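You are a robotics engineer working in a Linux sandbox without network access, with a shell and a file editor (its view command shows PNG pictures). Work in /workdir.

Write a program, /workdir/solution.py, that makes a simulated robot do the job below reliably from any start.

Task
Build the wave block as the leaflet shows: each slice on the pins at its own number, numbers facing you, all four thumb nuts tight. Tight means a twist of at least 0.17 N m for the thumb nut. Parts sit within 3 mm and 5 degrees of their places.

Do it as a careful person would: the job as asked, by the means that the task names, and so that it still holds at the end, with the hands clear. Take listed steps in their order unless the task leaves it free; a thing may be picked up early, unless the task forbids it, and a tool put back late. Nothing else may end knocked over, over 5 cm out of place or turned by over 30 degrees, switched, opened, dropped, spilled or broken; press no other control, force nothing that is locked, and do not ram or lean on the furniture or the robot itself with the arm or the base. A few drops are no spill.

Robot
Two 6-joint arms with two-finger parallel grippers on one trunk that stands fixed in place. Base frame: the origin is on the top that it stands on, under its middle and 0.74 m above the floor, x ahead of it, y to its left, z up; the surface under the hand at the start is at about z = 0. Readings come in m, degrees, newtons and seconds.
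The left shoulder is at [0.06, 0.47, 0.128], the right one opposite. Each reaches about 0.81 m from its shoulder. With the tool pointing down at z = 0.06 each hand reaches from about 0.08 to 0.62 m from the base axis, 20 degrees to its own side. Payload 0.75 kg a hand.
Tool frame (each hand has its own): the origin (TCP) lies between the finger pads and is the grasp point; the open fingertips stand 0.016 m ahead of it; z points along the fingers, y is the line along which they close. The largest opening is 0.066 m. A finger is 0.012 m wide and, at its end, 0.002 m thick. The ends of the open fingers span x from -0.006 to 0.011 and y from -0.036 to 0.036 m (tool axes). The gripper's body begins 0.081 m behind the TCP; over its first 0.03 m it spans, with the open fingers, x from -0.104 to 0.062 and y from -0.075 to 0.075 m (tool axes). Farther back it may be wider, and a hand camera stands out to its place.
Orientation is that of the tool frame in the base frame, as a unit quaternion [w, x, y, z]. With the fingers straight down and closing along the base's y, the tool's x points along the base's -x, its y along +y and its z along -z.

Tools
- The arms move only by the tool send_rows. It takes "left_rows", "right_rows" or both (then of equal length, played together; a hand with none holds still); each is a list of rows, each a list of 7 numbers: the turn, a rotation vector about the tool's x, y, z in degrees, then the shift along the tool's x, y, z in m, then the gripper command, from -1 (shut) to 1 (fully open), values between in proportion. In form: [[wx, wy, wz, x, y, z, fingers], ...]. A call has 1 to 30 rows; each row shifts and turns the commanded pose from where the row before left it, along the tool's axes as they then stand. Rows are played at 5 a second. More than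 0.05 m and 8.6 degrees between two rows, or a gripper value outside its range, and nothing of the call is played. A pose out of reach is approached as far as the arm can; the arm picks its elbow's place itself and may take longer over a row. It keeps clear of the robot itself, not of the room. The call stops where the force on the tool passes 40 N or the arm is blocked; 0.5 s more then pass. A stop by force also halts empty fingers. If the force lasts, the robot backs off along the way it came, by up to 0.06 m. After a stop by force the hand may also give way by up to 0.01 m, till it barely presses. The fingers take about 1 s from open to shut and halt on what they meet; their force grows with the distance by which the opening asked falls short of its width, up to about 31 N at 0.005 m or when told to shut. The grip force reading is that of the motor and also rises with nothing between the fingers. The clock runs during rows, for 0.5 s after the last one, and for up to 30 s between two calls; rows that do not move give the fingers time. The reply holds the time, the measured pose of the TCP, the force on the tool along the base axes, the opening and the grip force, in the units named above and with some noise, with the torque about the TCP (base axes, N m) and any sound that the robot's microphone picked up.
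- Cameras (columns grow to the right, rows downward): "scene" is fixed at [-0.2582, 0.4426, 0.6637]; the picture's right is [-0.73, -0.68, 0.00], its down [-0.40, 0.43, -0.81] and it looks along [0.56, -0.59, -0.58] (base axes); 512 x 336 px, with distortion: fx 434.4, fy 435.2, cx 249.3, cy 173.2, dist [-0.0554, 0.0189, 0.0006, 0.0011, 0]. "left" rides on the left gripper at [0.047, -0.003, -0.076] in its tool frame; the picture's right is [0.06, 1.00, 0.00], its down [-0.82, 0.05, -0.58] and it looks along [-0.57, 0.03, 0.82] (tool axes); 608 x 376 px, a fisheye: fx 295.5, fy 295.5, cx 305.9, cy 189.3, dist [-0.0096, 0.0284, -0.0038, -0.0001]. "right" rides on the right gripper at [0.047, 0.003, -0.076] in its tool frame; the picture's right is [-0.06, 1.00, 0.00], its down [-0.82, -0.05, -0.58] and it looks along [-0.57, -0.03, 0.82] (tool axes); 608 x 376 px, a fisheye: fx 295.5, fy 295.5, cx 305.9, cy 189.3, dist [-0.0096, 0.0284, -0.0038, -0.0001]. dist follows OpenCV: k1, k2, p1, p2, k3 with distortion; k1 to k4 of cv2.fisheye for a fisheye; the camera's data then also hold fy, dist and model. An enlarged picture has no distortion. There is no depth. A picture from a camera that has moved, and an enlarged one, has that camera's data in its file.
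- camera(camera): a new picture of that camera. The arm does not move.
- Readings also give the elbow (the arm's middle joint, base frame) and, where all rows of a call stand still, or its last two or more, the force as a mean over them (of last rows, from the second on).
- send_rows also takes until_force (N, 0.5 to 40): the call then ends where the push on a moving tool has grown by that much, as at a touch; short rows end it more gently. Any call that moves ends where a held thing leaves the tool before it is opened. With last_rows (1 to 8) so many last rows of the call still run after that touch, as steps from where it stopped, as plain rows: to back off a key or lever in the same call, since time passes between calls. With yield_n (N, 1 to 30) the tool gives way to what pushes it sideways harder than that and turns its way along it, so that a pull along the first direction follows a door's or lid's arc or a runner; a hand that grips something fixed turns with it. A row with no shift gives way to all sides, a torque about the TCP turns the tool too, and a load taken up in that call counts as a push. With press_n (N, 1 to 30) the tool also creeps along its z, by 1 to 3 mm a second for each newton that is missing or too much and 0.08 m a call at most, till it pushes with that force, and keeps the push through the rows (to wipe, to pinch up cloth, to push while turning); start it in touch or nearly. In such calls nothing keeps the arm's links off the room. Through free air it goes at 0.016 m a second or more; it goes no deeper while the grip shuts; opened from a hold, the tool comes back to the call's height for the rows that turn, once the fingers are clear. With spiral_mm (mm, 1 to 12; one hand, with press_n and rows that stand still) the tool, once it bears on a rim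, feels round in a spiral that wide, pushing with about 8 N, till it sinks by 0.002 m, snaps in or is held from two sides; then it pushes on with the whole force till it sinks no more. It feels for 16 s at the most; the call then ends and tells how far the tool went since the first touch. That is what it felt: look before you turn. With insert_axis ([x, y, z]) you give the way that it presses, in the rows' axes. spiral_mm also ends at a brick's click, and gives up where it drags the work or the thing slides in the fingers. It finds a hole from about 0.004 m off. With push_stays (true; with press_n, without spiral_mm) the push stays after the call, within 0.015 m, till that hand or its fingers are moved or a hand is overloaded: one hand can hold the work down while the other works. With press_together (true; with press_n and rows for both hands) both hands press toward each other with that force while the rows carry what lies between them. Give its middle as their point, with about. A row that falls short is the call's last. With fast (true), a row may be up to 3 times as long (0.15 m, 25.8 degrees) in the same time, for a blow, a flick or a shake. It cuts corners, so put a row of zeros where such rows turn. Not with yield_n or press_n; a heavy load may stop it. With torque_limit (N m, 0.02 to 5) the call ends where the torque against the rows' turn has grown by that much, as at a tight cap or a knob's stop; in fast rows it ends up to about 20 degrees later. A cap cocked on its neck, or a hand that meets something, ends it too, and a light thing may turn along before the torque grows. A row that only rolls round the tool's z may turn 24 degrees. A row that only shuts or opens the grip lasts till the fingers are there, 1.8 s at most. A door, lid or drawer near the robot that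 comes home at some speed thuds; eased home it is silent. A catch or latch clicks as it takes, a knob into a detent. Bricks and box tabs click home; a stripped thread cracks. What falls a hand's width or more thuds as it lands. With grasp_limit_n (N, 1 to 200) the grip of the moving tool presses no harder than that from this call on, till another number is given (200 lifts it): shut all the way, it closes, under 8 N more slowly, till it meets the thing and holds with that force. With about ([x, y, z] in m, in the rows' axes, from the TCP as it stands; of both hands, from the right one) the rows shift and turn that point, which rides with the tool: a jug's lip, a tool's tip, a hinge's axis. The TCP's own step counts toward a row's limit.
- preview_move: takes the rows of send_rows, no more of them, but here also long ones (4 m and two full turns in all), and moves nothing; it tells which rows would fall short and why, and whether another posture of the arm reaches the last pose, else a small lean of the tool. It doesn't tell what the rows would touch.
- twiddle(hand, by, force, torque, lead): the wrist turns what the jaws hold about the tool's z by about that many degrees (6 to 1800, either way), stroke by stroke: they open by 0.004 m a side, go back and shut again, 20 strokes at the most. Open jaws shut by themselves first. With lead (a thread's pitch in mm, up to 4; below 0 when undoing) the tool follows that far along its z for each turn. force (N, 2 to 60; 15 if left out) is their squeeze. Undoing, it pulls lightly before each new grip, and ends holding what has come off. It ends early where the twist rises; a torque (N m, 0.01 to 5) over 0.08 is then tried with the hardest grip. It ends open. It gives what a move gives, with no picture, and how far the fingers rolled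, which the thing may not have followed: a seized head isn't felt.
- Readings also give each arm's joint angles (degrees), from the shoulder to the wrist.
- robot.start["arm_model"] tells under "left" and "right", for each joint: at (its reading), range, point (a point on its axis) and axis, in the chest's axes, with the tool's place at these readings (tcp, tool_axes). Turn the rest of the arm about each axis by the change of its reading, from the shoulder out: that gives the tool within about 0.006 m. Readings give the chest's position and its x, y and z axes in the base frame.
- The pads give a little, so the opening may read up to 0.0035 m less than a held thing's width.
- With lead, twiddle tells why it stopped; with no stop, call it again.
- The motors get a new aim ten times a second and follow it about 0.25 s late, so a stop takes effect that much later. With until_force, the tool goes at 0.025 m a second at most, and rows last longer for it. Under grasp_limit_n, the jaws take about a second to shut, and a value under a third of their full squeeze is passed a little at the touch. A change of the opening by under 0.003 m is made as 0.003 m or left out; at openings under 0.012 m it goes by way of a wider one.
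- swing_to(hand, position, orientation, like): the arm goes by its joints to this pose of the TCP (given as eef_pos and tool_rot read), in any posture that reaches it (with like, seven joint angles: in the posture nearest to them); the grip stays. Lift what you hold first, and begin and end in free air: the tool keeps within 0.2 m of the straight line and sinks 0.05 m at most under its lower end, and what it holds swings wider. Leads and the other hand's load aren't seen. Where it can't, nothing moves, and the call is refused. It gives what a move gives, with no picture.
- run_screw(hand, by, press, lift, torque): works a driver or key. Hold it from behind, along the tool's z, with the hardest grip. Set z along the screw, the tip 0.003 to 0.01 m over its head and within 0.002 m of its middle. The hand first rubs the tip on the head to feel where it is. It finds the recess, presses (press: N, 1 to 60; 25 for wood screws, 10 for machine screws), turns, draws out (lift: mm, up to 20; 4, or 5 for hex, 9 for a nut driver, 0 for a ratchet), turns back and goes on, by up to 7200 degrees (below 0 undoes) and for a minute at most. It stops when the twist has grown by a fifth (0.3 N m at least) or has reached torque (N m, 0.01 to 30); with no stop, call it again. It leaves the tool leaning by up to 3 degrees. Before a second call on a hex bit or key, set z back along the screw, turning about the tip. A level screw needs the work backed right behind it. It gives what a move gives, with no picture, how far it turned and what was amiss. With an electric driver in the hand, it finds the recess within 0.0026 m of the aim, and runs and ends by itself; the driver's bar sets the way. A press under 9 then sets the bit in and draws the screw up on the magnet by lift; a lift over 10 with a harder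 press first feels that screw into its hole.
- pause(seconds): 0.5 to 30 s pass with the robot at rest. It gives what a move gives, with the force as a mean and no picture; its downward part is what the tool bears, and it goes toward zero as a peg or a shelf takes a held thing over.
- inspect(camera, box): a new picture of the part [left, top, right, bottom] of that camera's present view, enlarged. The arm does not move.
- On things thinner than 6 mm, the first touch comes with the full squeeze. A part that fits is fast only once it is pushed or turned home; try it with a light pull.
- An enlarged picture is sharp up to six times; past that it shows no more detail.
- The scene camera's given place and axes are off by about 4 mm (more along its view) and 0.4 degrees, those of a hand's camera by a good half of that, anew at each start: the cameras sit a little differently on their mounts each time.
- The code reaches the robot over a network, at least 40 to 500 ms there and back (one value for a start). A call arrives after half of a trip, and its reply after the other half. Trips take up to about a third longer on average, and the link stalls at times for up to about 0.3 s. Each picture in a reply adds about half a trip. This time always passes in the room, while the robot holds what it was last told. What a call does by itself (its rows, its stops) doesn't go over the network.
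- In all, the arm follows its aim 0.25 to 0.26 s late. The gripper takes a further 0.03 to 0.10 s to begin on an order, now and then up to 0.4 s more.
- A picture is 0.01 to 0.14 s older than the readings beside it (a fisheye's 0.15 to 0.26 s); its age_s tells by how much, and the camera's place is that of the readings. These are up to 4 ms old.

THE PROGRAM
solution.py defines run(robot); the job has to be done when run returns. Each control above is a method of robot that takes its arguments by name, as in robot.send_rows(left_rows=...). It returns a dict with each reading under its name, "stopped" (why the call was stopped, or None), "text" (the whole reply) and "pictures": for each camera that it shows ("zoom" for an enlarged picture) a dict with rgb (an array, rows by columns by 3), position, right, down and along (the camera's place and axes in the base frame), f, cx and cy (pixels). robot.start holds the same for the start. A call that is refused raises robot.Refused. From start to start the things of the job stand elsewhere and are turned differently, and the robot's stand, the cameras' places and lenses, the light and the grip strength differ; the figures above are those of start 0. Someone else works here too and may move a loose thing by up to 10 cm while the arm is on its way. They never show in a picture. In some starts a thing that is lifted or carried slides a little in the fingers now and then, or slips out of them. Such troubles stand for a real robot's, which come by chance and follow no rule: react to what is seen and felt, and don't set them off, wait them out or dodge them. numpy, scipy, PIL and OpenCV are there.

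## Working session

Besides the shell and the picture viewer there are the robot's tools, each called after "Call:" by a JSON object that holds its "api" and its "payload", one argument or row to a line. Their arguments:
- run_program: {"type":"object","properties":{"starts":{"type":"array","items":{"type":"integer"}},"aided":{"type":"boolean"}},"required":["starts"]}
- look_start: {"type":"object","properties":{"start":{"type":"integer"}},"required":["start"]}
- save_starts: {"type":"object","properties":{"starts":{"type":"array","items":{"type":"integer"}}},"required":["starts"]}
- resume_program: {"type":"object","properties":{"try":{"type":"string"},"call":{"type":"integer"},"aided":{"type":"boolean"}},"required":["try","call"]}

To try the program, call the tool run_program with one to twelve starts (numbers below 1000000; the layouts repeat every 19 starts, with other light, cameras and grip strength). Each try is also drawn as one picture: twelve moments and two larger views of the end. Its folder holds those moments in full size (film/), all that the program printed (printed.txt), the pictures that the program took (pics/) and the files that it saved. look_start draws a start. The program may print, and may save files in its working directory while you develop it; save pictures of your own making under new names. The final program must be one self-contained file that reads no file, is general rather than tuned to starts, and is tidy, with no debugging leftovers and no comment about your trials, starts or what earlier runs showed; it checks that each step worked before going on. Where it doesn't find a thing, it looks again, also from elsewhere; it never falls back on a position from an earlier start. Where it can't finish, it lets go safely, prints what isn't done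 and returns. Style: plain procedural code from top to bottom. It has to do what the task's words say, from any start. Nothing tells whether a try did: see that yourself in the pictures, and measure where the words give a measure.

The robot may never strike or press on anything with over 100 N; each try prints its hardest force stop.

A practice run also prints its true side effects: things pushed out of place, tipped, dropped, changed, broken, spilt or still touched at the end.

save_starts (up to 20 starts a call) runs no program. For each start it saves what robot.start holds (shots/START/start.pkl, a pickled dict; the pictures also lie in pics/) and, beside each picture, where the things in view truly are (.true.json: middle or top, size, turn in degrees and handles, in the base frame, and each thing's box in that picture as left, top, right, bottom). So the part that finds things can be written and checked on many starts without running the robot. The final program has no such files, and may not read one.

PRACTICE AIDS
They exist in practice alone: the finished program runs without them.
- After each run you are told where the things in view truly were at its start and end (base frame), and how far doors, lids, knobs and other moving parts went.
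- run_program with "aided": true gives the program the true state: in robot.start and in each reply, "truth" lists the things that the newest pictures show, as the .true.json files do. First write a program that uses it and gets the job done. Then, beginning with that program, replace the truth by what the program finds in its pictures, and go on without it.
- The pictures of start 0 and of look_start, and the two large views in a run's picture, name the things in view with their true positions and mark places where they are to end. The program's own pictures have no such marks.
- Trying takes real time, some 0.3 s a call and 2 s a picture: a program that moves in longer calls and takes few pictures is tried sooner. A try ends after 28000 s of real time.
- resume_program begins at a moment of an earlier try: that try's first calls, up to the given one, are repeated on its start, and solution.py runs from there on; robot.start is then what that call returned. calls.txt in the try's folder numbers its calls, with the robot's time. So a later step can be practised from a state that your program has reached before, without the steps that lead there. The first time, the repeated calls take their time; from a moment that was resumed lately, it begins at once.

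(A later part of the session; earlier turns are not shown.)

```bash
cd /workdir && cat src/00_head.py src/05_constants.py src/10_geometry.py src/20_shapes.py src/30_fit.py
```

```text
import math

import cv2
import numpy as np
from scipy.optimize import least_squares, linear_sum_assignment
from scipy.spatial import ConvexHull, cKDTree
from scipy.spatial.transform import Rotation

# The kit (m).
WAVE = np.array([64.3, 72.8, 77.0, 75.8, 70.5, 63.2, 56.9, 54.8, 58.1, 66.0, 76.1, 85.3, 90.6]) / 1000
SLICE_HALF_THICKNESS, SLICE_HALF_FOOT, SLICE_HALF_BODY = 0.009, 0.039, 0.022
FOOT_HEIGHT = 0.0147
SLICE_HOLE_RADIUS, STUD_HOLE_RADIUS = 0.0034, 0.0036
SPACER_HALF_WIDTH, SPACER_HALF_LENGTH = 0.0109, 0.0409
BAR_HALF_WIDTH, BAR_HALF_LENGTH = 0.007, 0.163
NUT_HEIGHT, NUT_RADIUS, NUT_FACE_RADIUS, NUT_HOLE_RADIUS = 0.016, 0.012, 0.011, 0.0033
NUT_COLLAR, NUT_COLLAR_RADIUS = 0.006, 0.0075
PLATE_HEIGHT, PLATE_HALF_LENGTH, PLATE_FRONT, PLATE_BACK = 0.0138, 0.1836, -0.0619, 0.0487
STRIP_HALF_LENGTH, STRIP_FRONT, STRIP_BACK = 0.120, -0.059, -0.043
PIN_PITCH, ROW_HALF_SPACING, STUD_X = 0.019, 0.0305, 0.150
PIN_HEIGHT, STUD_HEIGHT = 0.0119, 0.038
PIN_PROFILE = [(0.00295, 0.0), (0.00295, 0.0102), (0.00175, PIN_HEIGHT)]
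STUD_PROFILE = [(0.003, 0.0), (0.003, 0.037), (0.002, STUD_HEIGHT)]
LEAFLET_HALF_WIDTH, LEAFLET_TOP, LEAFLET_DEPTH = 0.211, (0.125, 0.272), 0.16
KIT = {"slice": 12, "spacer": 2, "bar": 2, "nut": 4}

# How high over its seat each kind of part meets its pins or studs (m).
ENTRY = {"slice": PIN_HEIGHT, "spacer": STUD_HEIGHT, "bar": STUD_HEIGHT - FOOT_HEIGHT, "nut": STUD_HEIGHT - 2 * FOOT_HEIGHT}

# The ways in which a part may lie, each a quarter turn from the one before: the axis of its own that points up,
# and the point at which the pads take it for that turn, with its width there (m).
UPRIGHT = ((0, 0, 1), None, None)
LIES = {"slice": [UPRIGHT, ((1, 0, 0), (0.002, 0, 0.036), 2 * SLICE_HALF_BODY)],
        "spacer": [UPRIGHT, ((0, 1, 0), (0, 0.022, 0.0105), 2 * SPACER_HALF_WIDTH),
                   ((1, 0, 0), (0.001, 0.022, FOOT_HEIGHT / 2), FOOT_HEIGHT)],
        "bar": [UPRIGHT],
        "nut": [UPRIGHT, ((1, 0, 0), (0, 0, 0.0105), 2 * NUT_RADIUS), ((0, 0, -1), (0, 0, 0.0055), 2 * NUT_RADIUS)]}

# The printed figures as strokes (mm), and how warm the white, grey and blue slices look beside the table.
FIGURES = {
    "0": [[(0, 5.5), (2.3, 4), (3.1, 0), (2.3, -4), (0, -5.5), (-2.3, -4), (-3.1, 0), (-2.3, 4), (0, 5.5)]],
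    "1": [[(-3, 3.3), (0.3, 5.4), (0.3, -5.4)], [(-3.1, -5.4), (3.4, -5.4)]],
    "2": [[(-3, 3), (-2, 5), (0, 5.5), (2.2, 4.8), (3, 3), (2, 0.6), (-1.5, -2.4), (-3.2, -5.4), (3.5, -5.4)]],
    "3": [[(-3, 3.4), (-1.8, 5.1), (0, 5.5), (2.3, 4.7), (2.8, 2.8), (1.6, 0.7), (-0.7, 0.1), (1.6, -0.3),
           (3.2, -2.6), (2.3, -4.8), (0, -5.5), (-2.2, -4.8), (-3.3, -3)]],
    "4": [[(2, -5.6), (2, 5.4), (1, 5.4), (-3.8, -2.6), (4, -2.6)]],
    "5": [[(3, 5.4), (-2.5, 5.4), (-2.9, 0), (0, 1.2), (2.4, 0.3), (3.3, -2), (2.3, -4.7), (0, -5.5),
           (-2.2, -4.8), (-3.2, -3.2)]],
    "6": [[(2.8, 4), (1.5, 5.3), (0, 5.5), (-2.2, 4), (-3.1, 0), (-2.3, -4.2), (0, -5.5), (2.3, -4.6), (3.2, -2),
           (2.3, 0.4), (0.2, 1.2), (-2.8, -0.5)]],
    "7": [[(-3.4, 5.4), (3.2, 5.4), (0.2, 0), (-1, -5.6)]],
    "8": [[(0, 0.3), (-2.3, 1.3), (-2.8, 3.2), (-1.8, 5.1), (1.8, 5.1), (2.8, 3.2), (2.3, 1.3), (0, 0.3), (-2.6, -0.8),
           (-3.2, -2.8), (-2, -5.1), (2, -5.1), (3.2, -2.8), (2.6, -0.8), (0, 0.3)]],
    "9": [[(-2.8, -4), (-1.5, -5.3), (0, -5.5), (2.2, -4), (3.1, 0), (2.3, 4.2), (0, 5.5), (-2.3, 4.6), (-3.2, 2),
           (-2.3, -0.4), (-0.2, -1.2), (2.8, 0.5)]],
}
SLICE_WARMTH = {1: 0.33, 2: 0.09, 0: -0.28}

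# The hand (m, tool frame; a finger's y counts outward from its pad).
HANDS = ("left", "right")
FULL_GAP = 0.066
FINGER_EDGES = np.array([[8.35, 0.47, 18.46], [-1.6, 0.09, 17.5], [16.2, 18.0, -21.2], [-20.5, 5.3, -34.2]]) / 1000
FINGER_SECTIONS = np.array([[-2.5, 9, 0, 2.5, 18], [-10, 13, 1.8, 11, -2], [-17, 18, 3.7, 18.5, -21],
                            [-27, 31, 6.5, 26, -46], [-27, 31, 7.5, 26, -56], [-22, 24, 8, 26, -68]]) / 1000
HAND_BOXES = np.array([[-22, 24, -75, 75, -94, -68], [20, 62, -16, 16, -98, -72],
                       [-104, -25, -26, 26, -138, -90], [-32, 32, -32, 32, -230, -90]]) / 1000
PAD = np.array([0.003, 0.0, 0.012])
CAMERA_PLACE, PICTURE_SIZE = np.array([0.047, 0.0, -0.076]), (608, 376)

# The arm (m and degrees), with the joints of both arms counted the same way round.
UPPER_ARM, FOREARM, WRIST_TO_TCP, STRAIGHT_ELBOW = np.array([0.05955, 0.0, 0.3]), 0.3, 0.2, 12.0
JOINT_LOW = np.array([-120.0, -95.0, 16.0, -95.0, 14.0, -170.0])
JOINT_HIGH = np.array([120.0, 66.0, 166.0, 95.0, 122.0, 170.0])
JOINT_FRICTION = np.array([0.16, 0.4, 0.4, 0.16, 0.17, 0.16])
FRICTION_PER_LEVER, SAG_PER_LEVER = np.array([0, 1.9, 0, 0, 0, 0]), np.array([0, 3.9, 1.0, 0, 0, 0])
TRUNK_PROFILE = [(0.062, 0.0), (0.062, 0.8)]
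BASE_PROFILES = [(0.095, 0.0), (0.117, 0.045), (0.117, 0.092)], [(0.074, 0.0), (0.074, 0.18)]
ROW_SHIFT, ROW_TURN, ROWS_PER_CALL = 0.048, 8.4, 30
DOWN = np.diag([-1.0, 1.0, -1.0])

# The top on which the work lies (m).
WORK_AREA, MAP_CELL, CLUTTER_CELL = (0.02, 0.74, -0.62, 0.46), 0.002, 0.004
HOME, TRAVEL_ROOM, TRAVEL_HEIGHT = np.array([0.26, 0.0, 0.27]), 0.016, 0.105

# How far a hand may draw back along its fingers before it rises (m).
BACKS = (0.0, 0.03, 0.06)

# Points of the table that each hand looks at first (m), with the camera's yaw and lean (degrees).
SURVEY = {
    "right": [(0.27, -0.17, 0, 10), (0.23, -0.1, 20, 0), (0.3, -0.04, 90, 0), (0.28, -0.16, 90, 15),
              (0.3, -0.28, 100, 10), (0.17, -0.25, 75, 10), (0.4, -0.15, 0, 5), (0.52, -0.13, 10, -20),
              (0.55, -0.42, 0, -15), (0.44, -0.45, 0, 5), (0.33, -0.44, 0, 10), (0.25, -0.47, 0, 22),
              (0.35, -0.53, -90, 5), (0.35, -0.41, -90, 10), (0.33, -0.27, -80, 25)],
    "left": [(0.28, -0.09, -35, -12), (0.22, 0.02, -5, 5), (0.28, -0.13, -90, -20), (0.29, 0.0, -90, 0),
             (0.15, 0.08, -60, 10), (0.33, 0.1, -100, 10), (0.38, 0.22, -90, 10), (0.3, 0.16, 0, 12),
             (0.42, 0.12, 0, 5), (0.54, 0.15, 0, -18), (0.38, 0.34, -20, 10), (0.36, 0.1, 60, 25)],
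}

# How far each finger stands off a part before it is taken and after it is seated (m), and what a regrasp costs.
PICK_SLACK, TIGHT_SLACK, SEAT_SLACK, REGRASP_COST = 0.007, 0.004, 0.003, 3.0

# The share of a thing's edges that a picture has to show for it to count as seen, and under which it is gone.
SEEN, GONE = 0.42, 0.25

# Turning a nut: the TCP's height over the bar and the fingers' opening (m), and the strokes to choose from (degrees).
NUT_TOOL_HEIGHT, NUT_GAP, STROKES = 0.023, 0.031, (135, 90, 45)

# A nut that comes to a stop before it has been turned this far (degrees) hasn't run down its thread.
LEAST_TURN = 1080

# Twists as they are read, with the wrist's friction (N m): a nut that has come down, is tight, and needs no more.
SNUG, TIGHT, FIRM = 0.14, 0.21, 0.30
# ---------------------------------------------------------------- poses and lenses

def frame(position=(0, 0, 0), rotation=None):
    pose = np.eye(4)
    pose[:3, 3] = position
    if rotation is not None:
        pose[:3, :3] = rotation
    return pose


def turn(axis, degrees):
    c, s = math.cos(math.radians(degrees)), math.sin(math.radians(degrees))
    if axis == "x":
        return np.array([[1, 0, 0], [0, c, -s], [0, s, c]])
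    if axis == "y":
        return np.array([[c, 0, s], [0, 1, 0], [-s, 0, c]])
    return np.array([[c, -s, 0], [s, c, 0], [0, 0, 1]])


def upright(x, y, z, yaw):
    return frame((x, y, z), turn("z", yaw))


def raised(pose, height):
    return frame((0, 0, height)) @ pose


def inverse(pose):
    back = pose[:3, :3].T
    return frame(-back @ pose[:3, 3], back)


def carry(pose, points):
    return np.asarray(points) @ pose[:3, :3].T + pose[:3, 3]


def rotation_of(vector):
    return cv2.Rodrigues(np.asarray(vector, float))[0]


def vector_of(rotation):
    return Rotation.from_matrix(rotation).as_rotvec()


def pose_of(step):
    """The pose given by a shift (m) and a rotation vector (radians)."""
    return frame(step[:3], rotation_of(step[3:]))


def step_of(pose):
    return np.concatenate([pose[:3, 3], vector_of(pose[:3, :3])])


def spread(shift_mm, turn_degrees):
    """Six standard deviations in m and radians; each argument is one number or three."""
    return np.concatenate([np.ones(3) * shift_mm / 1000, np.radians(np.ones(3) * turn_degrees)])


def yaw_of(pose):
    return math.degrees(math.atan2(pose[1, 0], pose[0, 0]))


def levelled(pose):
    return upright(*pose[:2, 3], 0, yaw_of(pose))


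def lying_like(pose, model):
    """The pose with the height and the tilt of another one."""
    return frame((*pose[:2, 3], model[2, 3]), turn("z", yaw_of(pose @ inverse(model))) @ model[:3, :3])


def level_spread(pose, shift_mm, turn_degrees):
    """The doubt about a thing that lies at this pose: it may be shifted and turned, but hardly raised or tilted."""
    up = np.abs(pose[2, :3])
    return spread(shift_mm + (0.9 - shift_mm) * up, 0.2 + (turn_degrees - 0.2) * up)


def apart(first, second):
    """Distance (m) and angle (degrees) between two poses."""
    step = step_of(inverse(first) @ second)
    return np.linalg.norm(step[:3]), math.degrees(np.linalg.norm(step[3:]))


def unit(vectors):
    vectors = np.asarray(vectors, float)
    return vectors / (np.linalg.norm(vectors, axis=-1, keepdims=True) + 1e-12)


def lens_pixels(lens, points):
    """Pixels of points that are given in the camera's own frame."""
    x, y, z = points[..., 0], points[..., 1], points[..., 2]
    if lens.get("model") == "fisheye":
        radius = np.hypot(x, y) + 1e-12
        angle = np.arctan2(radius, z)
        k, square = lens["dist"], np.minimum(angle * angle, 2.5)
        scale = angle * (1 + square * (k[0] + square * (k[1] + square * (k[2] + square * k[3])))) / radius
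    else:
        scale = 1 / np.maximum(z, 1e-4)
    return np.stack([lens["f"] * x * scale + lens["cx"],
                     lens.get("fy", lens["f"]) * y * scale + lens["cy"]], -1)


def lens_rays(lens, pixels):
    a = (pixels[..., 0] - lens["cx"]) / lens["f"]
    b = (pixels[..., 1] - lens["cy"]) / lens.get("fy", lens["f"])
    if lens.get("model") != "fisheye":
        return unit(np.stack([a, b, np.ones_like(a)], -1))
    bent = np.hypot(a, b) + 1e-12
    angle, k = bent, lens["dist"]
    for _ in range(6):
        square = angle * angle
        angle = bent / (1 + square * (k[0] + square * (k[1] + square * (k[2] + square * k[3]))))
    return np.stack([a * np.sin(angle) / bent, b * np.sin(angle) / bent, np.cos(angle)], -1)


def pixels_of(view, points):
    return lens_pixels(view["lens"], (points - view["pose"][:3, 3]) @ view["pose"][:3, :3])


def ground_points(view, pixels, height):
    """Where the rays through these pixels meet a level plane."""
    rays = lens_rays(view["lens"], np.asarray(pixels, float)) @ view["pose"][:3, :3].T
    eye = view["pose"][:3, 3]
    return eye + rays * ((height - eye[2]) / np.minimum(rays[..., 2], -1e-3))[..., None]


def sample(image, pixels, nearest=False):
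    """The image's values at an array of pixels of any shape; 0 outside."""
    flat = np.clip(pixels.reshape(-1, 2), -50, 5000).astype(np.float32)
    count = len(flat)
    flat = np.pad(flat, ((0, -count % 256 if count else 256), (0, 0))).reshape(-1, 256, 2)
    values = cv2.remap(image, flat, None, cv2.INTER_NEAREST if nearest else cv2.INTER_LINEAR)
    return values.reshape((-1,) + image.shape[2:])[:count].reshape(pixels.shape[:-1] + image.shape[2:])


# ---------------------------------------------------------------- shapes of the parts

def empty_shape():
    return {"points": np.zeros((0, 3)), "tangents": np.zeros((0, 3)), "solids": [], "rounds": []}


def add_line(shape, start, end, gap=0.003):
    start, end = np.array(start, float), np.array(end, float)
    length = np.linalg.norm(end - start)
    count = int(np.clip(round(length / gap), 3, 36))
    share = (0.0012 + (length - 0.0024) * (np.arange(count) + 0.5) / count) / length
    shape["points"] = np.vstack([shape["points"], start + share[:, None] * (end - start)])
    shape["tangents"] = np.vstack([shape["tangents"], np.tile((end - start) / length, (count, 1))])


def add_loop(shape, corners):
    for index, corner in enumerate(corners):
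        add_line(shape, corner, corners[index - 1])


def circle(x, y, z, radius, count):
    angles = np.arange(count) * 2 * np.pi / count
    return np.stack([x + radius * np.cos(angles), y + radius * np.sin(angles), np.full(count, z)], 1)


def add_ring(shape, x, y, z, radius, count=14):
    shape["points"] = np.vstack([shape["points"], circle(x, y, z, radius, count)])
    shape["tangents"] = np.vstack([shape["tangents"], np.cross([0, 0, 1], circle(0, 0, 0, 1, count))])


def solid_of(corners):
    """A convex body as its corners and its faces' planes."""
    corners = np.array(corners, float)
    return {"corners": corners, "planes": np.unique(np.round(ConvexHull(corners).equations, 7), axis=0)}


def rectangle(x0, x1, y0, y1, z):
    return [(x0, y0, z), (x1, y0, z), (x1, y1, z), (x0, y1, z)]


def box(x0, x1, y0, y1, z0, z1):
    return solid_of(rectangle(x0, x1, y0, y1, z0) + rectangle(x0, x1, y0, y1, z1))


def add_block(shape, half_x, half_y, height):
    low, high = (rectangle(-half_x, half_x, -half_y, half_y, z) for z in (0, height))
    add_loop(shape, low)
    add_loop(shape, high)
    for below, above in zip(low, high):
        add_line(shape, below, above)
    shape["solids"].append(solid_of(low + high))


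def add_round(shape, x, y, profile):
    """A turned body on an upright axis; profile lists (radius, height) from the bottom up."""
    shape["rounds"].append((x, y, np.array(profile)))
    shape["solids"].append(solid_of(np.vstack([circle(x, y, z, r, 10) for r, z in profile])))


def slice_shape(number):
    """Origin under the middle; x points to the next higher number, the numbered end is at -y."""
    shape = empty_shape()
    x, foot, body = SLICE_HALF_THICKNESS, SLICE_HALF_FOOT, SLICE_HALF_BODY
    tops = {-1: WAVE[number - 1], 1: WAVE[number]}
    add_loop(shape, rectangle(-x, x, -foot, foot, 0))
    for end in (-1, 1):
        add_loop(shape, rectangle(-x, x, end * body, end * foot, FOOT_HEIGHT))
        add_ring(shape, 0, end * ROW_HALF_SPACING, FOOT_HEIGHT, SLICE_HOLE_RADIUS)
        for side in (-1, 1):
            add_line(shape, (side * x, end * foot, 0), (side * x, end * foot, FOOT_HEIGHT))
            add_line(shape, (side * x, end * body, FOOT_HEIGHT), (side * x, end * body, tops[side]))
    top = [(side * x, end * body, tops[side]) for side, end in ((-1, -1), (1, -1), (1, 1), (-1, 1))]
    add_loop(shape, top)
    shape["solids"] = [box(-x, x, -foot, foot, 0, FOOT_HEIGHT), solid_of(rectangle(-x, x, -body, body, 0) + top)]
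    return shape


def drilled_shape(half_x, half_y, hole_y):
    """A spacer or a bar: origin under the middle, the two holes along y."""
    shape = empty_shape()
    add_block(shape, half_x, half_y, FOOT_HEIGHT)
    for end in (-1, 1):
        add_ring(shape, 0, end * hole_y, FOOT_HEIGHT, STUD_HOLE_RADIUS)
    return shape


def pin_x(number):
    return (number - 6.5) * PIN_PITCH


def plate_shape():
    """Origin on the table under the pins' middle, with the axes of a slice that sits on it."""
    shape = empty_shape()
    outline = rectangle(-PLATE_HALF_LENGTH, PLATE_HALF_LENGTH, PLATE_FRONT, PLATE_BACK, PLATE_HEIGHT)
    add_loop(shape, outline)
    add_loop(shape, rectangle(-STRIP_HALF_LENGTH, STRIP_HALF_LENGTH, STRIP_FRONT, STRIP_BACK, PLATE_HEIGHT))
    shape["solids"].append(box(-PLATE_HALF_LENGTH, PLATE_HALF_LENGTH, PLATE_FRONT, PLATE_BACK, 0, PLATE_HEIGHT))
    for y in (-ROW_HALF_SPACING, ROW_HALF_SPACING):
        for number in range(1, 13):
            add_round(shape, pin_x(number), y, [(r, PLATE_HEIGHT + z) for r, z in PIN_PROFILE])
        for x in (-STUD_X, STUD_X):
            add_round(shape, x, y, [(r, PLATE_HEIGHT + z) for r, z in STUD_PROFILE])
    return shape


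def nut_shape():
    shape = empty_shape()
    add_ring(shape, 0, 0, NUT_HEIGHT, NUT_HOLE_RADIUS, 20)
    add_ring(shape, 0, 0, NUT_HEIGHT, NUT_FACE_RADIUS, 32)
    add_ring(shape, 0, 0, 0, NUT_HOLE_RADIUS, 20)
    add_ring(shape, 0, 0, 0, NUT_COLLAR_RADIUS, 24)
    add_round(shape, 0, 0, [(NUT_RADIUS, NUT_COLLAR), (NUT_RADIUS, NUT_HEIGHT - 0.001)])
    shape["solids"].append(solid_of(np.vstack([circle(0, 0, z, NUT_COLLAR_RADIUS, 12) for z in (0, NUT_HEIGHT - 0.001)])))
    return shape


def leaflet_shape():
    """Origin under the middle of the leaning sheet's lower edge, with y pointing away from the reader."""
    shape = empty_shape()
    half = LEAFLET_HALF_WIDTH
    sheet = [(-half, 0, 0), (half, 0, 0), (half, *LEAFLET_TOP), (-half, *LEAFLET_TOP)]
    add_loop(shape, sheet)
    shape["solids"].append(solid_of(sheet + [(-half, LEAFLET_DEPTH, 0), (half, LEAFLET_DEPTH, 0)]))
    return shape


def kit_shapes():
    shapes = {number: slice_shape(number) for number in range(1, 13)}
    low = shapes[1]["points"][:, 2] < WAVE.min() - 0.003
    shapes["slice"] = dict(shapes[7], points=shapes[1]["points"][low], tangents=shapes[1]["tangents"][low])
    shapes["spacer"] = drilled_shape(SPACER_HALF_WIDTH, SPACER_HALF_LENGTH, ROW_HALF_SPACING)
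    shapes["bar"] = drilled_shape(BAR_HALF_WIDTH, BAR_HALF_LENGTH, STUD_X)
    shapes["nut"] = nut_shape()
    for shape in shapes.values():
        shape["skin"] = skin_of(shape["solids"], 0.008)
    return {**shapes, "plate": plate_shape(), "leaflet": leaflet_shape()}


def rest_of(shape, up):
    """The pose at which a shape lies on the table, around the origin, with this axis of its own pointing up."""
    ahead = np.roll(up, -1)
    rotation = np.array([np.cross(ahead, up), ahead, up], float)
    corners = np.vstack([solid["corners"] for solid in shape["solids"]]) @ rotation.T
    return frame(-corners.min(0) - np.ptp(corners, axis=0) * [0.5, 0.5, 0], rotation)


def finger_solids(gap):
    solids = []
    for side in (-1, 1):
        rings = [rectangle(x0, x1, side * (gap / 2 + y0), side * (gap / 2 + y1), z)
                 for x0, x1, y0, y1, z in FINGER_SECTIONS]
        solids += [solid_of(sum(rings[:3], [])), solid_of(sum(rings[2:], []))]
    return solids


def finger_shape(gap):
    """The fingers' edges that stand out in the hand's own camera."""
    shape = empty_shape()
    for side in (-1, 1):
        near_tip, far_tip, near_root, far_root = (FINGER_EDGES + [0, gap / 2, 0]) * [1, side, 1]
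        add_line(shape, near_tip, far_tip, 0.001)
        add_line(shape, near_tip, near_root, 0.002)
        add_line(shape, far_tip, far_root, 0.003)
    return shape


def shape_about(shape, origin):
    """The same shape with its origin at this point."""
    return {"points": shape["points"] - origin, "tangents": shape["tangents"],
            "solids": [solid_of(solid["corners"] - origin) for solid in shape["solids"]],
            "rounds": [(x - origin[0], y - origin[1], profile - [0, origin[2]]) for x, y, profile in shape["rounds"]]}


def outline_points(shape, eye):
    """Points and tangents of a shape's edges and of its round bodies' rims as seen from eye."""
    points, tangents = [shape["points"]], [shape["tangents"]]
    for x, y, profile in shape["rounds"]:
        sight = unit(np.array([x, y, profile[:, 1].mean()]) - eye)
        across = unit(np.cross(sight, [1e-4, 0, 1]))
        count = 10 if profile[:, 0].max() < 0.005 else 24
        flat = circle(0, 0, 0, 1, count * 2)[1::2]
        outward = flat[:, :1] * across + flat[:, 1:2] * np.cross(sight, across)
        level = np.linalg.norm(outward[:, :2], axis=1)
        rim = profile[np.argmax(level[:, None] * profile[:, 0] + outward[:, 2:] * profile[:, 1], axis=1)]
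        points.append(np.column_stack([(x, y) + unit(outward[:, :2]) * rim[:, :1], rim[:, 1]]))
        tangents.append(np.cross(sight, outward))
        if abs(sight[2]) < 0.99:
            (radius, low), (_, high) = profile[:2]
            heights = np.linspace(low, high, max(4, int((high - low) / 0.003) + 2))[1:-1]
            for side in (-1, 1):
                points.append(np.array([x, y, 0]) + side * radius * across + heights[:, None] * [0, 0, 1])
                tangents.append(np.tile([0.0, 0.0, 1.0], (len(heights), 1)))
    return np.vstack(points), np.vstack(tangents)


def hidden(points, eye, bodies, swell=0.0):
    """Which points are covered by the bodies, a list of (solids, pose), grown by swell."""
    covered = np.zeros(len(points), bool)
    for solids, pose in bodies:
        back = inverse(pose)
        start, origin = carry(back, points), carry(back, eye)
        way = origin - start
        length = np.einsum("ij,ij->i", way, way)
        for solid in solids:
            middle = solid["corners"].mean(0)
            reach = np.linalg.norm(solid["corners"] - middle, axis=1).max() + 2 * max(swell, 0)
            share = np.clip(np.einsum("ij,ij->i", middle - start, way) / length, 0, 1)
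            near = np.nonzero(np.linalg.norm(start + share[:, None] * way - middle, axis=1) < reach)[0]
            if len(near) == 0:
                continue
            height = start[near] @ solid["planes"][:, :3].T + solid["planes"][:, 3] - swell
            rate = way[near] @ solid["planes"][:, :3].T
            crossing = -height / np.where(np.abs(rate) < 1e-12, 1e-12, rate)
            enter = np.where(rate <= -1e-12, crossing, 0).max(1)
            leave = np.where(rate > -1e-12, crossing, 1).min(1)
            covered[near] |= np.maximum(enter, 0) < np.minimum(leave, 1)
    return covered


# ---------------------------------------------------------------- fitting shapes to pictures

def make_view(picture, pose):
    lens = {key: picture[key] for key in ("f", "fy", "cx", "cy", "dist", "model") if key in picture}
    image = cv2.GaussianBlur(np.asarray(picture["rgb"], np.float32), (0, 0), 0.7)
    rows, columns = np.indices(image.shape[:2])
    clear = np.zeros(image.shape[:2], np.uint8)
    clear[3:-3, 3:-3] = 1
    if lens.get("model") == "fisheye":
        clear[np.hypot(columns - lens["cx"], rows - lens["cy"]) > 1.08 * lens["f"]] = 0
    return {"lens": lens, "image": image, "clear": clear, "pose": pose}


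def visible_edges(view, shape, pose, blockers):
    """The shape's edge points that the view can see: own-frame points, pixels and pixel normals."""
    eye = view["pose"][:3, 3]
    points, tangents = outline_points(shape, carry(inverse(pose), eye))
    placed = carry(pose, points)
    pixels = pixels_of(view, placed)
    keep = sample(view["clear"], pixels, True) > 0
    keep[keep] = ~hidden(placed[keep], eye, [(shape["solids"], pose)], -0.00015)
    keep[keep] = ~hidden(placed[keep], eye, blockers, -0.00015)
    points, pixels = points[keep], pixels[keep]
    along = pixels_of(view, carry(pose, points + tangents[keep] * 1e-4)) - pixels
    span = np.linalg.norm(along, axis=1) * np.linalg.norm(placed[keep] - eye, axis=1) / view["lens"]["f"]
    keep = span > 0.15e-4
    return points[keep], pixels[keep], unit(along[keep]) @ np.array([[0.0, 1.0], [-1.0, 0.0]])


def edge_profiles(view, pixels, normals, reach):
    """Offsets along the normals and the contrast of an edge at each of them."""
    offsets = np.arange(-math.ceil(reach * 2) - 2, math.ceil(reach * 2) + 3) * 0.5
    line = pixels[:, None] + offsets[:, None] * normals[:, None]
    aside = (normals @ np.array([[0.0, 1.0], [-1.0, 0.0]]))[:, None]
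    colours = sum(sample(view["image"], line + shift * aside) for shift in (-0.8, 0.8)) / 2
    change = np.linalg.norm(colours[:, 2:] - colours[:, :-2], axis=2)
    return offsets[1:-1], change, colours[:, 1:-1].mean(2)


def find_edges(view, pixels, normals, reach):
    """For each pixel, the offset to the likeliest edge within reach, and how clear it is (0 to 1)."""
    offsets, change, brightness = edge_profiles(view, pixels, normals, reach)
    inner = change[:, 1:-1]
    peak = (inner >= change[:, :-2]) & (inner > change[:, 2:])
    clarity = np.clip((inner - 1.5) / (0.07 * brightness[:, 1:-1] + 2.5), 0, None)
    clarity = peak * clarity / (1 + clarity)
    best = np.argmax(clarity ** 2 * np.exp(-(offsets[1:-1] / reach) ** 2), axis=1)
    index = np.arange(len(pixels))
    before, top, after = change[index, best], change[index, best + 1], change[index, best + 2]
    fine = np.clip((after - before) / (2 * (2 * top - before - after) + 1e-9), -0.5, 0.5)
    return offsets[best + 1] + 0.5 * fine, clarity[index, best]


def edge_slopes(view, points, normals, pose):
    """How the edge points move along their normals for a small step of the pose in its own frame."""
    placed = carry(pose, points)
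    pixels = pixels_of(view, placed)
    slopes = np.stack([np.sum((pixels_of(view, placed + 1e-5 * pose[:3, axis]) - pixels) * normals, 1)
                       for axis in range(3)], 1) / 1e-5
    return np.hstack([slopes, np.cross(points, slopes)])


def fit_pose(views, shape, guess, sigma, blockers=(), reaches=(6, 4, 2.5, 1.5, 1.5), start=None):
    """Fit a shape's edges to the views, with sigma as the doubt about the guess in its own frame.

    Returns the pose, the share of edge points that met an edge, their count and the fit's weight.
    """
    pose = guess if start is None else start
    weight, support, count = np.zeros((6, 6)), 0.0, 0
    for reach in reaches:
        slopes, offsets, clarity = [], [], []
        for view in views:
            points, pixels, normals = visible_edges(view, shape, pose, blockers)
            scale = view["lens"]["f"] / 300
            offset, clear = find_edges(view, pixels, normals, reach * scale ** 0.8)
            slopes.append(edge_slopes(view, points, normals, pose) / scale ** 0.5)
            offsets.append(offset / scale ** 0.5)
            clarity.append(clear)
        slopes, offsets, clarity = np.vstack(slopes), np.concatenate(offsets), np.concatenate(clarity)
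        count = len(offsets)
        if count < 8:
            return {"pose": pose, "support": 0.0, "count": count, "weight": np.zeros((6, 6))}
        drift, step = step_of(inverse(guess) @ pose), np.zeros(6)
        for width in np.array([0.8, 0.5, 0.35, 0.3]) * reach:
            trust = clarity ** 2 / (1 + ((offsets - slopes @ step) / width) ** 2) ** 2 / (0.35 * reach) ** 2
            weight = slopes.T @ (slopes * trust[:, None])
            step = np.linalg.solve(weight + np.diag(sigma ** -2.0), slopes.T @ (trust * offsets) - drift / sigma ** 2)
        pose = pose @ pose_of(step)
        support = float(np.mean(np.minimum(clarity * 2, 1) * np.exp(-((offsets - slopes @ step) / 0.9) ** 2)))
    return {"pose": pose, "support": support, "count": count, "weight": weight}
```

```bash
cd /workdir && cat src/40_arm.py src/45_room.py
```

```text
# ---------------------------------------------------------------- the arms

def pointing(yaw, lean=0.0, side=0.0):
    """Tool axes: straight down with the camera looking along yaw, then leant back and to the side."""
    return turn("z", yaw) @ turn("y", lean) @ turn("x", side) @ DOWN


def arm_points(arm, joints):
    """Elbow, wrist and the tool's pose for these joint angles."""
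    rotation = turn("z", joints[0]) @ turn("y", joints[1])
    elbow = arm["shoulder"] + rotation @ UPPER_ARM
    rotation = rotation @ turn("y", joints[2])
    wrist = elbow + rotation[:, 2] * FOREARM
    rotation = rotation @ turn("z", joints[3]) @ turn("y", joints[4]) @ turn("z", joints[5])
    return elbow, wrist, frame(wrist + rotation[:, 2] * WRIST_TO_TCP, rotation)


def solve_joints(arm, pose):
    """Joint angles with the elbow up that put the tool there, or as near as the arm's length lets it."""
    x, y, z = pose[:3, 3] - pose[:3, 2] * WRIST_TO_TCP - arm["shoulder"]
    upper, crook = math.hypot(UPPER_ARM[0], UPPER_ARM[2]), math.atan2(UPPER_ARM[0], UPPER_ARM[2])
    span = min(max(math.sqrt(x * x + y * y + z * z), 0.02), upper + FOREARM - 1e-6)
    swing = math.degrees(math.atan2(y, x))
    rise = math.acos((upper ** 2 + span ** 2 - FOREARM ** 2) / (2 * upper * span))
    shoulder = math.degrees(math.atan2(math.hypot(x, y), z) - rise - crook)
    elbow = math.degrees(math.acos((span ** 2 - upper ** 2 - FOREARM ** 2) / (2 * upper * FOREARM)) + crook)
    rest = (turn("z", swing) @ turn("y", shoulder + elbow)).T @ pose[:3, :3]
    wrist = math.atan2(rest[1, 2], rest[0, 2]), math.acos(min(1.0, rest[2, 2])), math.atan2(rest[2, 1], -rest[2, 0])
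    return np.array([swing, shoulder, elbow, *np.degrees(wrist)])


def tool_at(arm, joints):
    """Where the fingers truly are at these joint readings."""
    return arm_points(arm, joints + arm["offsets"])[2] @ arm["tweak"]


def joints_for(arm, pose, margin=0.0):
    """The joint readings at which the fingers truly are at this pose, or None out of reach."""
    true = solve_joints(arm, pose @ inverse(arm["tweak"]))
    joints = true - arm["offsets"]
    within = np.all(joints > JOINT_LOW + margin) and np.all(joints < JOINT_HIGH - margin)
    return joints if within and true[2] > STRAIGHT_ELBOW else None


def take_readings(job, reply):
    for hand, arm in job["arms"].items():
        w, x, y, z = reply[hand + "_tool_rot"]
        arm["read"] = frame(reply[hand + "_eef_pos"], Rotation.from_quat([x, y, z, w]).as_matrix())
        arm["joints"] = solve_joints(arm, arm["read"])
        arm["pose"] = tool_at(arm, arm["joints"])
        arm["gap"] = reply[hand + "_finger_gap"]
        arm["force"] = np.array(reply.get(hand + "_mean force", reply[hand + "_wrist_force"]))
        arm["torque"] = np.array(reply[hand + "_torque"])
        if arm["held"]:
            arm["held"]["pose"] = arm["pose"] @ arm["hold"]


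def new_arm(start, hand):
    chest = frame(start["chest position"], np.array(start["chest axes"]).T)
    return {"hand": hand, "shoulder": carry(chest, start["arm_model"][hand]["point"][1]),
            "offsets": np.zeros(6), "tweak": np.eye(4), "mount": np.eye(4), "bias": np.zeros(6),
            "heading": np.zeros(6), "aim known": True, "grip": 1.0, "held": None, "hold": None, "grasp": None,
            "sightings": [], "failures": []}


def aim_for(arm, joints):
    """The aim that brings the joints here: it leads them against their weight and the friction they meet."""
    elbow, wrist, tool = arm_points(arm, joints)
    upper, fore, hand = np.diff([arm["shoulder"], elbow, wrist, tool[:3, 3]], axis=0) @ turn("z", joints[0])[:, 0]
    levers = np.array([0, upper + 0.7 * fore + 0.15 * hand, fore + 0.2 * hand, 0, 0, 0])
    lead = arm["heading"] * (JOINT_FRICTION + FRICTION_PER_LEVER * np.abs(levers)) - SAG_PER_LEVER * levers
    return arm_points(arm, joints + lead + arm["bias"])[2]


def rows_between(start, end, grip, count):
    step = step_of(inverse(start) @ end) / count
    return [[*map(float, np.degrees(step[3:])), *map(float, rotation_of(step[3:] * index).T @ step[:3]), float(grip)]
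            for index in range(count)]


def aims_along(arm, path):
    aims = []
    for before, joints in zip([arm["joints"]] + path, path):
        arm["heading"] = np.clip((joints - before) / 0.1, -1, 1)
        aims.append(aim_for(arm, joints))
    return aims


def take_reply(job, reply, hands):
    """Keep a move's readings; returns why it stopped, or None."""
    take_readings(job, reply)
    for hand in hands:
        if reply["stopped"]:
            lose_aim(job["arms"][hand])
        elif hand + " hand out of reach" in reply["text"]:
            note('short', reply['text'][reply['text'].find(hand + " hand out of reach"):][:200].replace('\n',' '))
            job["arms"][hand]["aim known"] = False
    return reply["stopped"]


def play(job, paths, still=0, free=True, **options):
    """Lead each hand that has a path through its joint angles; returns why it stopped, or None."""
    arms = [job["arms"][hand] for hand in paths]
    rows = {arm["hand"]: [] for arm in arms}
    for aims in zip(*(aims_along(arm, paths[arm["hand"]]) for arm in arms)):
        sizes = [apart(arm["aim"], aim) for arm, aim in zip(arms, aims)]
        count = max(int(max(shift / ROW_SHIFT, angle / ROW_TURN)) + 1 for shift, angle in sizes)
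        for arm, aim in zip(arms, aims):
            rows[arm["hand"]] += rows_between(arm["aim"], aim, arm["grip"], count)
            arm["aim"] = aim
    for arm in arms:
        rows[arm["hand"]] += [[0.0] * 6 + [float(arm["grip"])]] * still
    for first in range(0, len(rows[arms[0]["hand"]]), ROWS_PER_CALL):
        batch = {hand + "_rows": part[first:first + ROWS_PER_CALL] for hand, part in rows.items()}
        stop = take_reply(job, job["robot"].send_rows(**batch, **options), paths)
        if stop:
            return stop
    for arm in arms if free else ():
        miss = paths[arm["hand"]][-1] - arm["joints"]
        if arm["aim known"] and np.abs(miss).max() < 3.0:
            arm["bias"] = np.clip(arm["bias"] + 0.5 * np.clip(miss, -1.0, 1.0), -3.0, 3.0)
        else:
            arm.update({"aim": aim_for(arm, arm["joints"]), "aim known": True})
    return None


def lose_aim(arm):
    """After a stop or a call that has led the hand by itself, its aim is only roughly known till its next free move."""
    arm.update({"heading": np.zeros(6), "aim known": False})
    arm["aim"] = aim_for(arm, arm["joints"])


def joint_line(arm, start, end, shift=0.04, angle=7.0):
    """Evenly spaced joint angles after start and up to end, about one row apart."""
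    poses = [arm_points(arm, start + (end - start) * share)[2] for share in np.linspace(0, 1, 7)]
    sizes = np.array([apart(first, second) for first, second in zip(poses, poses[1:])])
    count = int(6 * (sizes / [shift, angle]).max()) + 1
    return [start + (end - start) * (index + 1) / count for index in range(count)]


def blend(start, end, share):
    step = step_of(inverse(start) @ end)
    return start @ pose_of(step * share)


def straight_line(arm, start, end, count, margin=0.0):
    """Joint angles along a straight way of the tool, or None if the arm can't follow it."""
    path = [joints_for(arm, blend(start, end, (index + 1) / count), margin) for index in range(count)]
    if any(joints is None for joints in path):
        return None
    first = joints_for(arm, start, -4.0)
    return None if first is None or np.abs(np.diff([first] + path, axis=0)).max() > 60 else path


def glide(job, goals, pace=0.012, **options):
    """Move the hands straight to their goals, by about pace (m) a row; returns why they stopped, or None."""
    arms = [job["arms"][hand] for hand in goals]
    sizes = [apart(arm["pose"], goals[arm["hand"]]) for arm in arms]
    count = max(int(max(shift / pace, angle / 5.0)) + 1 for shift, angle in sizes)
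    paths = {arm["hand"]: straight_line(arm, arm["pose"], goals[arm["hand"]], count, -3.0) for arm in arms}
    if any(path is None for path in paths.values()):
        return "out of reach"
    return play(job, paths, **options)


def settle(job, goals, shift=0.0006, angle=0.4, tries=4):
    """Nudge the hands till the readings put them at their goals; returns whether they are."""
    for attempt in range(tries + 1):
        sizes = [apart(job["arms"][hand]["pose"], goal) for hand, goal in goals.items()]
        note('   settle', attempt, *[(job["arms"][hand]["pose"][:3,3]-goal[:3,3])*1000 for hand, goal in goals.items()], sizes[0][1])
        if all(size[0] < shift and size[1] < angle for size in sizes):
            return True
        if attempt == tries or glide(job, goals, still=1):
            return False


def grip_for(gap):
    return float(np.clip(2 * gap / FULL_GAP - 1, -1, 1))


def set_gap(job, hands, gap):
    """Open or shut the fingers where they are; a gap of 0 grips with the whole force."""
    for hand in hands:
        job["arms"][hand]["grip"] = grip_for(gap)
    take_reply(job, job["robot"].send_rows(**{hand + "_rows": [[0.0] * 6 + [grip_for(gap)]] for hand in hands}), hands)


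def roll(job, hand, degrees, gap, pace, **options):
    """Set the fingers, then roll the tool about its own axis by pace degrees a row; returns why it stopped, or None."""
    arm = job["arms"][hand]
    arm["grip"], count = grip_for(gap), int(abs(degrees) / pace - 1e-6) + 1
    arm["aim"] = arm["aim"] @ frame(rotation=turn("z", degrees))
    rows = [[0.0] * 6 + [arm["grip"]]] + [[0.0, 0.0, float(degrees / count), 0.0, 0.0, 0.0, arm["grip"]]] * count
    return take_reply(job, job["robot"].send_rows(**{hand + "_rows": rows}, **options), [hand])


# ---------------------------------------------------------------- keeping clear of things

def skin_of(solids, spacing):
    """Points about spacing apart on the solids' surfaces, their corners and edges included."""
    corners, edges, faces = [solid["corners"] for solid in solids], [], []
    for body in corners:
        for a, b, c in body[ConvexHull(body).simplices]:
            count = int(2 * np.linalg.norm([b - a, c - a, c - b], axis=1).max() / spacing) + 1
            u, v = np.array([(u, v) for u in range(count + 1) for v in range(count + 1 - u)]).T
            points = a + (u[:, None] * (b - a) + v[:, None] * (c - a)) / count
            edges.append(points[(u == 0) | (v == 0) | (u + v == count)])
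            faces.append(points)
    points = np.vstack(corners + edges + faces)
    return np.vstack(corners + [points[np.unique(np.round(points / spacing), axis=0, return_index=True)[1]]])


def hand_skin(job, gap):
    fingers = job["finger skin"] + [0, gap / 2, 0]
    return np.vstack([fingers, fingers * [1, -1, 1], job["palm skin"]])


def load_skin(job, arm):
    """The hand with what it holds, in the tool's frame."""
    skin = hand_skin(job, arm["gap"] if arm["held"] else max(arm["gap"], (arm["grip"] + 1) * FULL_GAP / 2))
    return np.vstack([skin, carry(arm["hold"], arm["held"]["shape"]["skin"])]) if arm["held"] else skin


def room_bodies(arms):
    """The wall behind the table with the trunk, and the room that the robot keeps round its arms' bases."""
    posts = [((0, 0), TRUNK_PROFILE)] + [(arm["shoulder"][:2], profile) for arm in arms.values() for profile in BASE_PROFILES]
    solids = [solid_of(np.vstack([circle(x, y, z, radius, 16) for radius, z in profile])) for (x, y), profile in posts]
    return [([box(WORK_AREA[1], 1.5, -1, 1, 0, 1), solids[0]], np.eye(4)), (solids[1:], np.eye(4))]


def arm_bodies(arm):
    """An arm's hand and forearm."""
    links = arm_points(arm, arm["joints"] + arm["offsets"])[:2]
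    forearm = solid_of(np.vstack([point + box(*[-0.03, 0.03] * 3)["corners"] for point in links]))
    return [([box(*limits) for limits in HAND_BOXES] + finger_solids(arm["gap"]), arm["pose"]), ([forearm], np.eye(4))]


def resting(job):
    """All things that aren't in a hand."""
    held = [arm["held"] for arm in job["arms"].values()]
    return [part for part in job["parts"] + job["fixtures"] if not any(part is one for one in held)]


def loose_parts(job, kind=None):
    return [part for part in resting(job) if part["kind"] in KIT and part["place"] is None and kind in (None, part["kind"])]


def placed_parts(job, kind):
    return [part for part in job["parts"] if part["kind"] == kind and part["place"] is not None]


def bodies_of(parts, but=None):
    return [(part["shape"]["solids"], part["pose"]) for part in parts if part is not but]


def distances(points, bodies, enough=0.02):
    """How far each point is at least from the bodies, up to enough; below 0 inside them."""
    layout, points = points.shape[:-1], points.reshape(-1, 3)
    room = np.full(len(points), enough)
    low, high = points.min(0) - enough, points.max(0) + enough
    for solids, pose in bodies:
        for solid in solids:
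            corners = carry(pose, solid["corners"])
            first, last = corners.min(0), corners.max(0)
            if np.any(first > high) or np.any(last < low):
                continue
            near = np.nonzero(points[:, 2] < last[2] + enough)[0]
            for axis in (0, 1):
                along = points[near, axis]
                near = near[(along > first[axis] - enough) & (along < last[axis] + enough)]
            beyond = carry(inverse(pose), points[near]) @ solid["planes"][:, :3].T + solid["planes"][:, 3]
            room[near] = np.minimum(room[near], beyond.max(1))
    return room.reshape(layout)


def carried(poses, skin):
    poses = np.array(poses)
    return skin @ poses[:, :3, :3].transpose(0, 2, 1) + poses[:, None, :3, 3]


def clearances(job, poses, skin, bodies):
    """The room that is left around the skin at each pose, and the height of its lowest point."""
    points = carried(poses, skin)
    clutter = sample(job["clutter"], (points[..., 1::-1] - (WORK_AREA[2], WORK_AREA[0])) / CLUTTER_CELL, True)
    room = np.minimum(distances(points, bodies + job["room"]), np.where(clutter > 0, points[..., 2] - clutter, 1.0))
    return room.min(1), points[..., 2].min(1)


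def way_up(arm, pose, height, back=0.0):
    """Joint angles that draw the tool back and take it up to a height, inward where the reach ends; or None."""
    inward = unit((arm["shoulder"] - pose[:3, 3]) * [1, 1, 0])
    path = [joints_for(arm, pose, -5.0)]
    for _ in range(round(back / 0.01)):
        pose = pose @ frame((0, 0, -0.01))
        path.append(joints_for(arm, pose, -2.0))
    while path[-1] is not None and pose[2, 3] < height - 1e-6:
        pose = raised(pose, min(0.008 + 0.006 * len(path), 0.03, height - pose[2, 3]))
        for _ in range(10):
            joints = joints_for(arm, pose, -2.0)
            if joints is not None:
                break
            pose = frame(0.005 * inward) @ pose
        path.append(joints)
    return None if any(joints is None for joints in path) else path


def path_room(job, arm, path, skin, bodies):
    """Clearance and lowest height at the joint angles of a path and half way between them."""
    steps = path + [(first + second) / 2 for first, second in zip(path, path[1:])]
    return clearances(job, [tool_at(arm, joints) for joints in steps], skin, bodies)


def home_of(arm):
    return frame(arm["shoulder"] * [1, 1, 0] + HOME, DOWN)


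def is_clear_leg(job, arm, leg, skin, bodies):
    """Whether a way out of a tight place keeps off things, or at least gets hardly nearer to them than it starts."""
    room = path_room(job, arm, leg, skin, bodies)[0]
    return room.min() > min(room[0], 0.004) - 0.0025


def way_out(job, arm, pose, height, backs, need, skin, bodies):
    """A clear way from a pose up to a height at which the hand has the room that it needs, or None."""
    for back in backs:
        leg = way_up(arm, pose, height, back)
        if (leg and clearances(job, [tool_at(arm, leg[-1])], skin, bodies)[0][0] >= need
                and is_clear_leg(job, arm, leg, skin, bodies)):
            return leg
    return None


def obstacles_for(job, arm):
    return bodies_of(resting(job)) + arm_bodies(job["arms"][HANDS[arm["hand"] == HANDS[0]]])


def sunk_route(job, arm, up, across, down, skin, bodies):
    """A route lowered as far as the things under it allow, so that a small part doesn't fall far if it slips."""
    tops = [carry(part["pose"], part["shape"]["skin"])[:, 2].max() for part in loose_parts(job)]
    floor, depths = max(tops + [NUT_HEIGHT]) + TRAVEL_ROOM, np.arange(0, 0.16, 0.01)
    poses, heights = [tool_at(arm, joints) for joints in across], []
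    for pose in poses:
        room, low = clearances(job, [raised(pose, -depth) for depth in depths], skin, bodies)
        heights.append(pose[2, 3] - depths[np.cumprod((room[1:] > TRAVEL_ROOM + 0.003) & (low[1:] > floor)).sum()])
    steps = np.arange(len(poses))
    heights = np.max(heights - 0.025 * np.maximum(np.abs(steps - steps[:, None]) - 1, 0), axis=1)
    sunk = [joints_for(arm, raised(pose, min(height - pose[2, 3], 0)), -2.0) for pose, height in zip(poses, heights)]
    if any(joints is None for joints in sunk) or path_room(job, arm, sunk, skin, bodies)[0].min() < TRAVEL_ROOM - 0.003:
        return up, across, down
    legs = []
    for leg, top in ((up, sunk[0]), (down, sunk[-1])):
        lower = [joints for joints in leg[1:] if tool_at(arm, joints)[2, 3] < tool_at(arm, top)[2, 3] - 0.004]
        legs.append(leg[:1] + lower + [top])
    return (legs[0], sunk, legs[1]) if all(is_clear_leg(job, arm, leg, skin, bodies) for leg in legs) else (up, across, down)


def find_route(job, arm, goal):
    """A clear way to the goal in three legs of joint angles: up, across and down; or None."""
    skin, bodies = load_skin(job, arm), obstacles_for(job, arm)
    ends, home = [arm["pose"], goal], joints_for(arm, home_of(arm))
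    safe = TRAVEL_HEIGHT if np.linalg.norm((goal - arm["pose"])[:2, 3]) > 0.06 else TRAVEL_ROOM
    choices = [(safe, [0.0], [], TRAVEL_ROOM)]
    for need in (TRAVEL_ROOM, TRAVEL_ROOM / 2):
        choices += [(safe, BACKS, [], need), (safe, BACKS, [home], need), (TRAVEL_ROOM, BACKS, [], need)]
    for floor, backs, detour, need in choices:
        lowest = [max(end[2, 3], end[2, 3] + floor + 0.001 - carry(end, skin)[:, 2].min()) for end in ends]
        for height in np.arange(min(lowest), 0.37, 0.02):
            up, down = (way_out(job, arm, end, height, backs, need, skin, bodies) for end in ends)
            if up is None or down is None:
                continue
            across = [up[-1]]
            for joints in detour + [down[-1]]:
                across += joint_line(arm, across[-1], joints)
            room, low = path_room(job, arm, across, skin, bodies)
            if room.min() >= need and low.min() >= floor:
                if arm["held"] and arm["held"]["kind"] in ("nut", "spacer"):
                    up, across, down = sunk_route(job, arm, up, across, down, skin, bodies)
                return up[1:], across[1:], down[-2::-1]
    return None


def back_off(job, arm):
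    """Take a hand that has no way straight up to the roomiest place nearby; returns whether it has moved."""
    skin, bodies = load_skin(job, arm), obstacles_for(job, arm)
    if way_out(job, arm, arm["pose"], max(arm["pose"][2, 3], 0.2), BACKS, TRAVEL_ROOM / 2, skin, bodies):
        return False
    ends = [frame((x, y, z)) @ arm["pose"] for z in (0.07, 0.02) for x in (0, -0.06, 0.06) for y in (0, -0.06, 0.06)]
    for index in np.argsort(-clearances(job, ends, skin, bodies)[0], kind="stable"):
        path = straight_line(arm, arm["pose"], ends[index], 6, -3.0)
        if path and is_clear_leg(job, arm, [arm["joints"]] + path, skin, bodies):
            note('backing off', arm['hand'], (ends[index] - arm['pose'])[:3, 3])
            return not play(job, {arm["hand"]: path}, still=1)
    return False


def travel(job, hand, goal, careful=False):
    """Take the hand to a pose over whatever is in the way; returns why it didn't get there, or None."""
    arm = job["arms"][hand]
    route = find_route(job, arm, goal)
    if route is None and back_off(job, arm):
        route = find_route(job, arm, goal)
    if route is None:
        note('no route', hand, arm['pose'][:3,3], goal[:3,3])
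        return "no clear way"
    up, across, down = route
    path = up + up[-1:] + across
    if careful and down:
        stop = play(job, {hand: path}, still=1)
        if stop or not settle(job, {hand: tool_at(arm, path[-1])}, 0.002, 1.0) and is_astray(arm, path[-1]):
            return stop or "fell short"
        path = down
    elif down:
        path += across[-1:] + down
    stop = play(job, {hand: path}, still=1)
    if not stop and is_astray(arm, path[-1]) and apart(arm["pose"], goal)[0] < 0.03:
        stop = glide(job, {hand: goal}, still=1)
    return stop or ("fell short" if is_astray(arm, path[-1]) else None)


def is_astray(arm, joints):
    shift, angle = apart(arm["pose"], tool_at(arm, joints))
    return shift > 0.02 or angle > 6


def rise(job, hand, by):
    """Lift the hand straight up; returns why it stopped, or None."""
    arm = job["arms"][hand]
    path = way_up(arm, arm["pose"], arm["pose"][2, 3] + by)
    return play(job, {hand: path[1:]}, still=2) if path else "out of reach"


def make_way_for(job, hand):
    """Send the other hand home, out of this one's way."""
    for arm in job["arms"].values():
        if arm["hand"] != hand and apart(arm["pose"], home_of(arm))[0] > 0.05:
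            travel(job, arm["hand"], home_of(arm))
```

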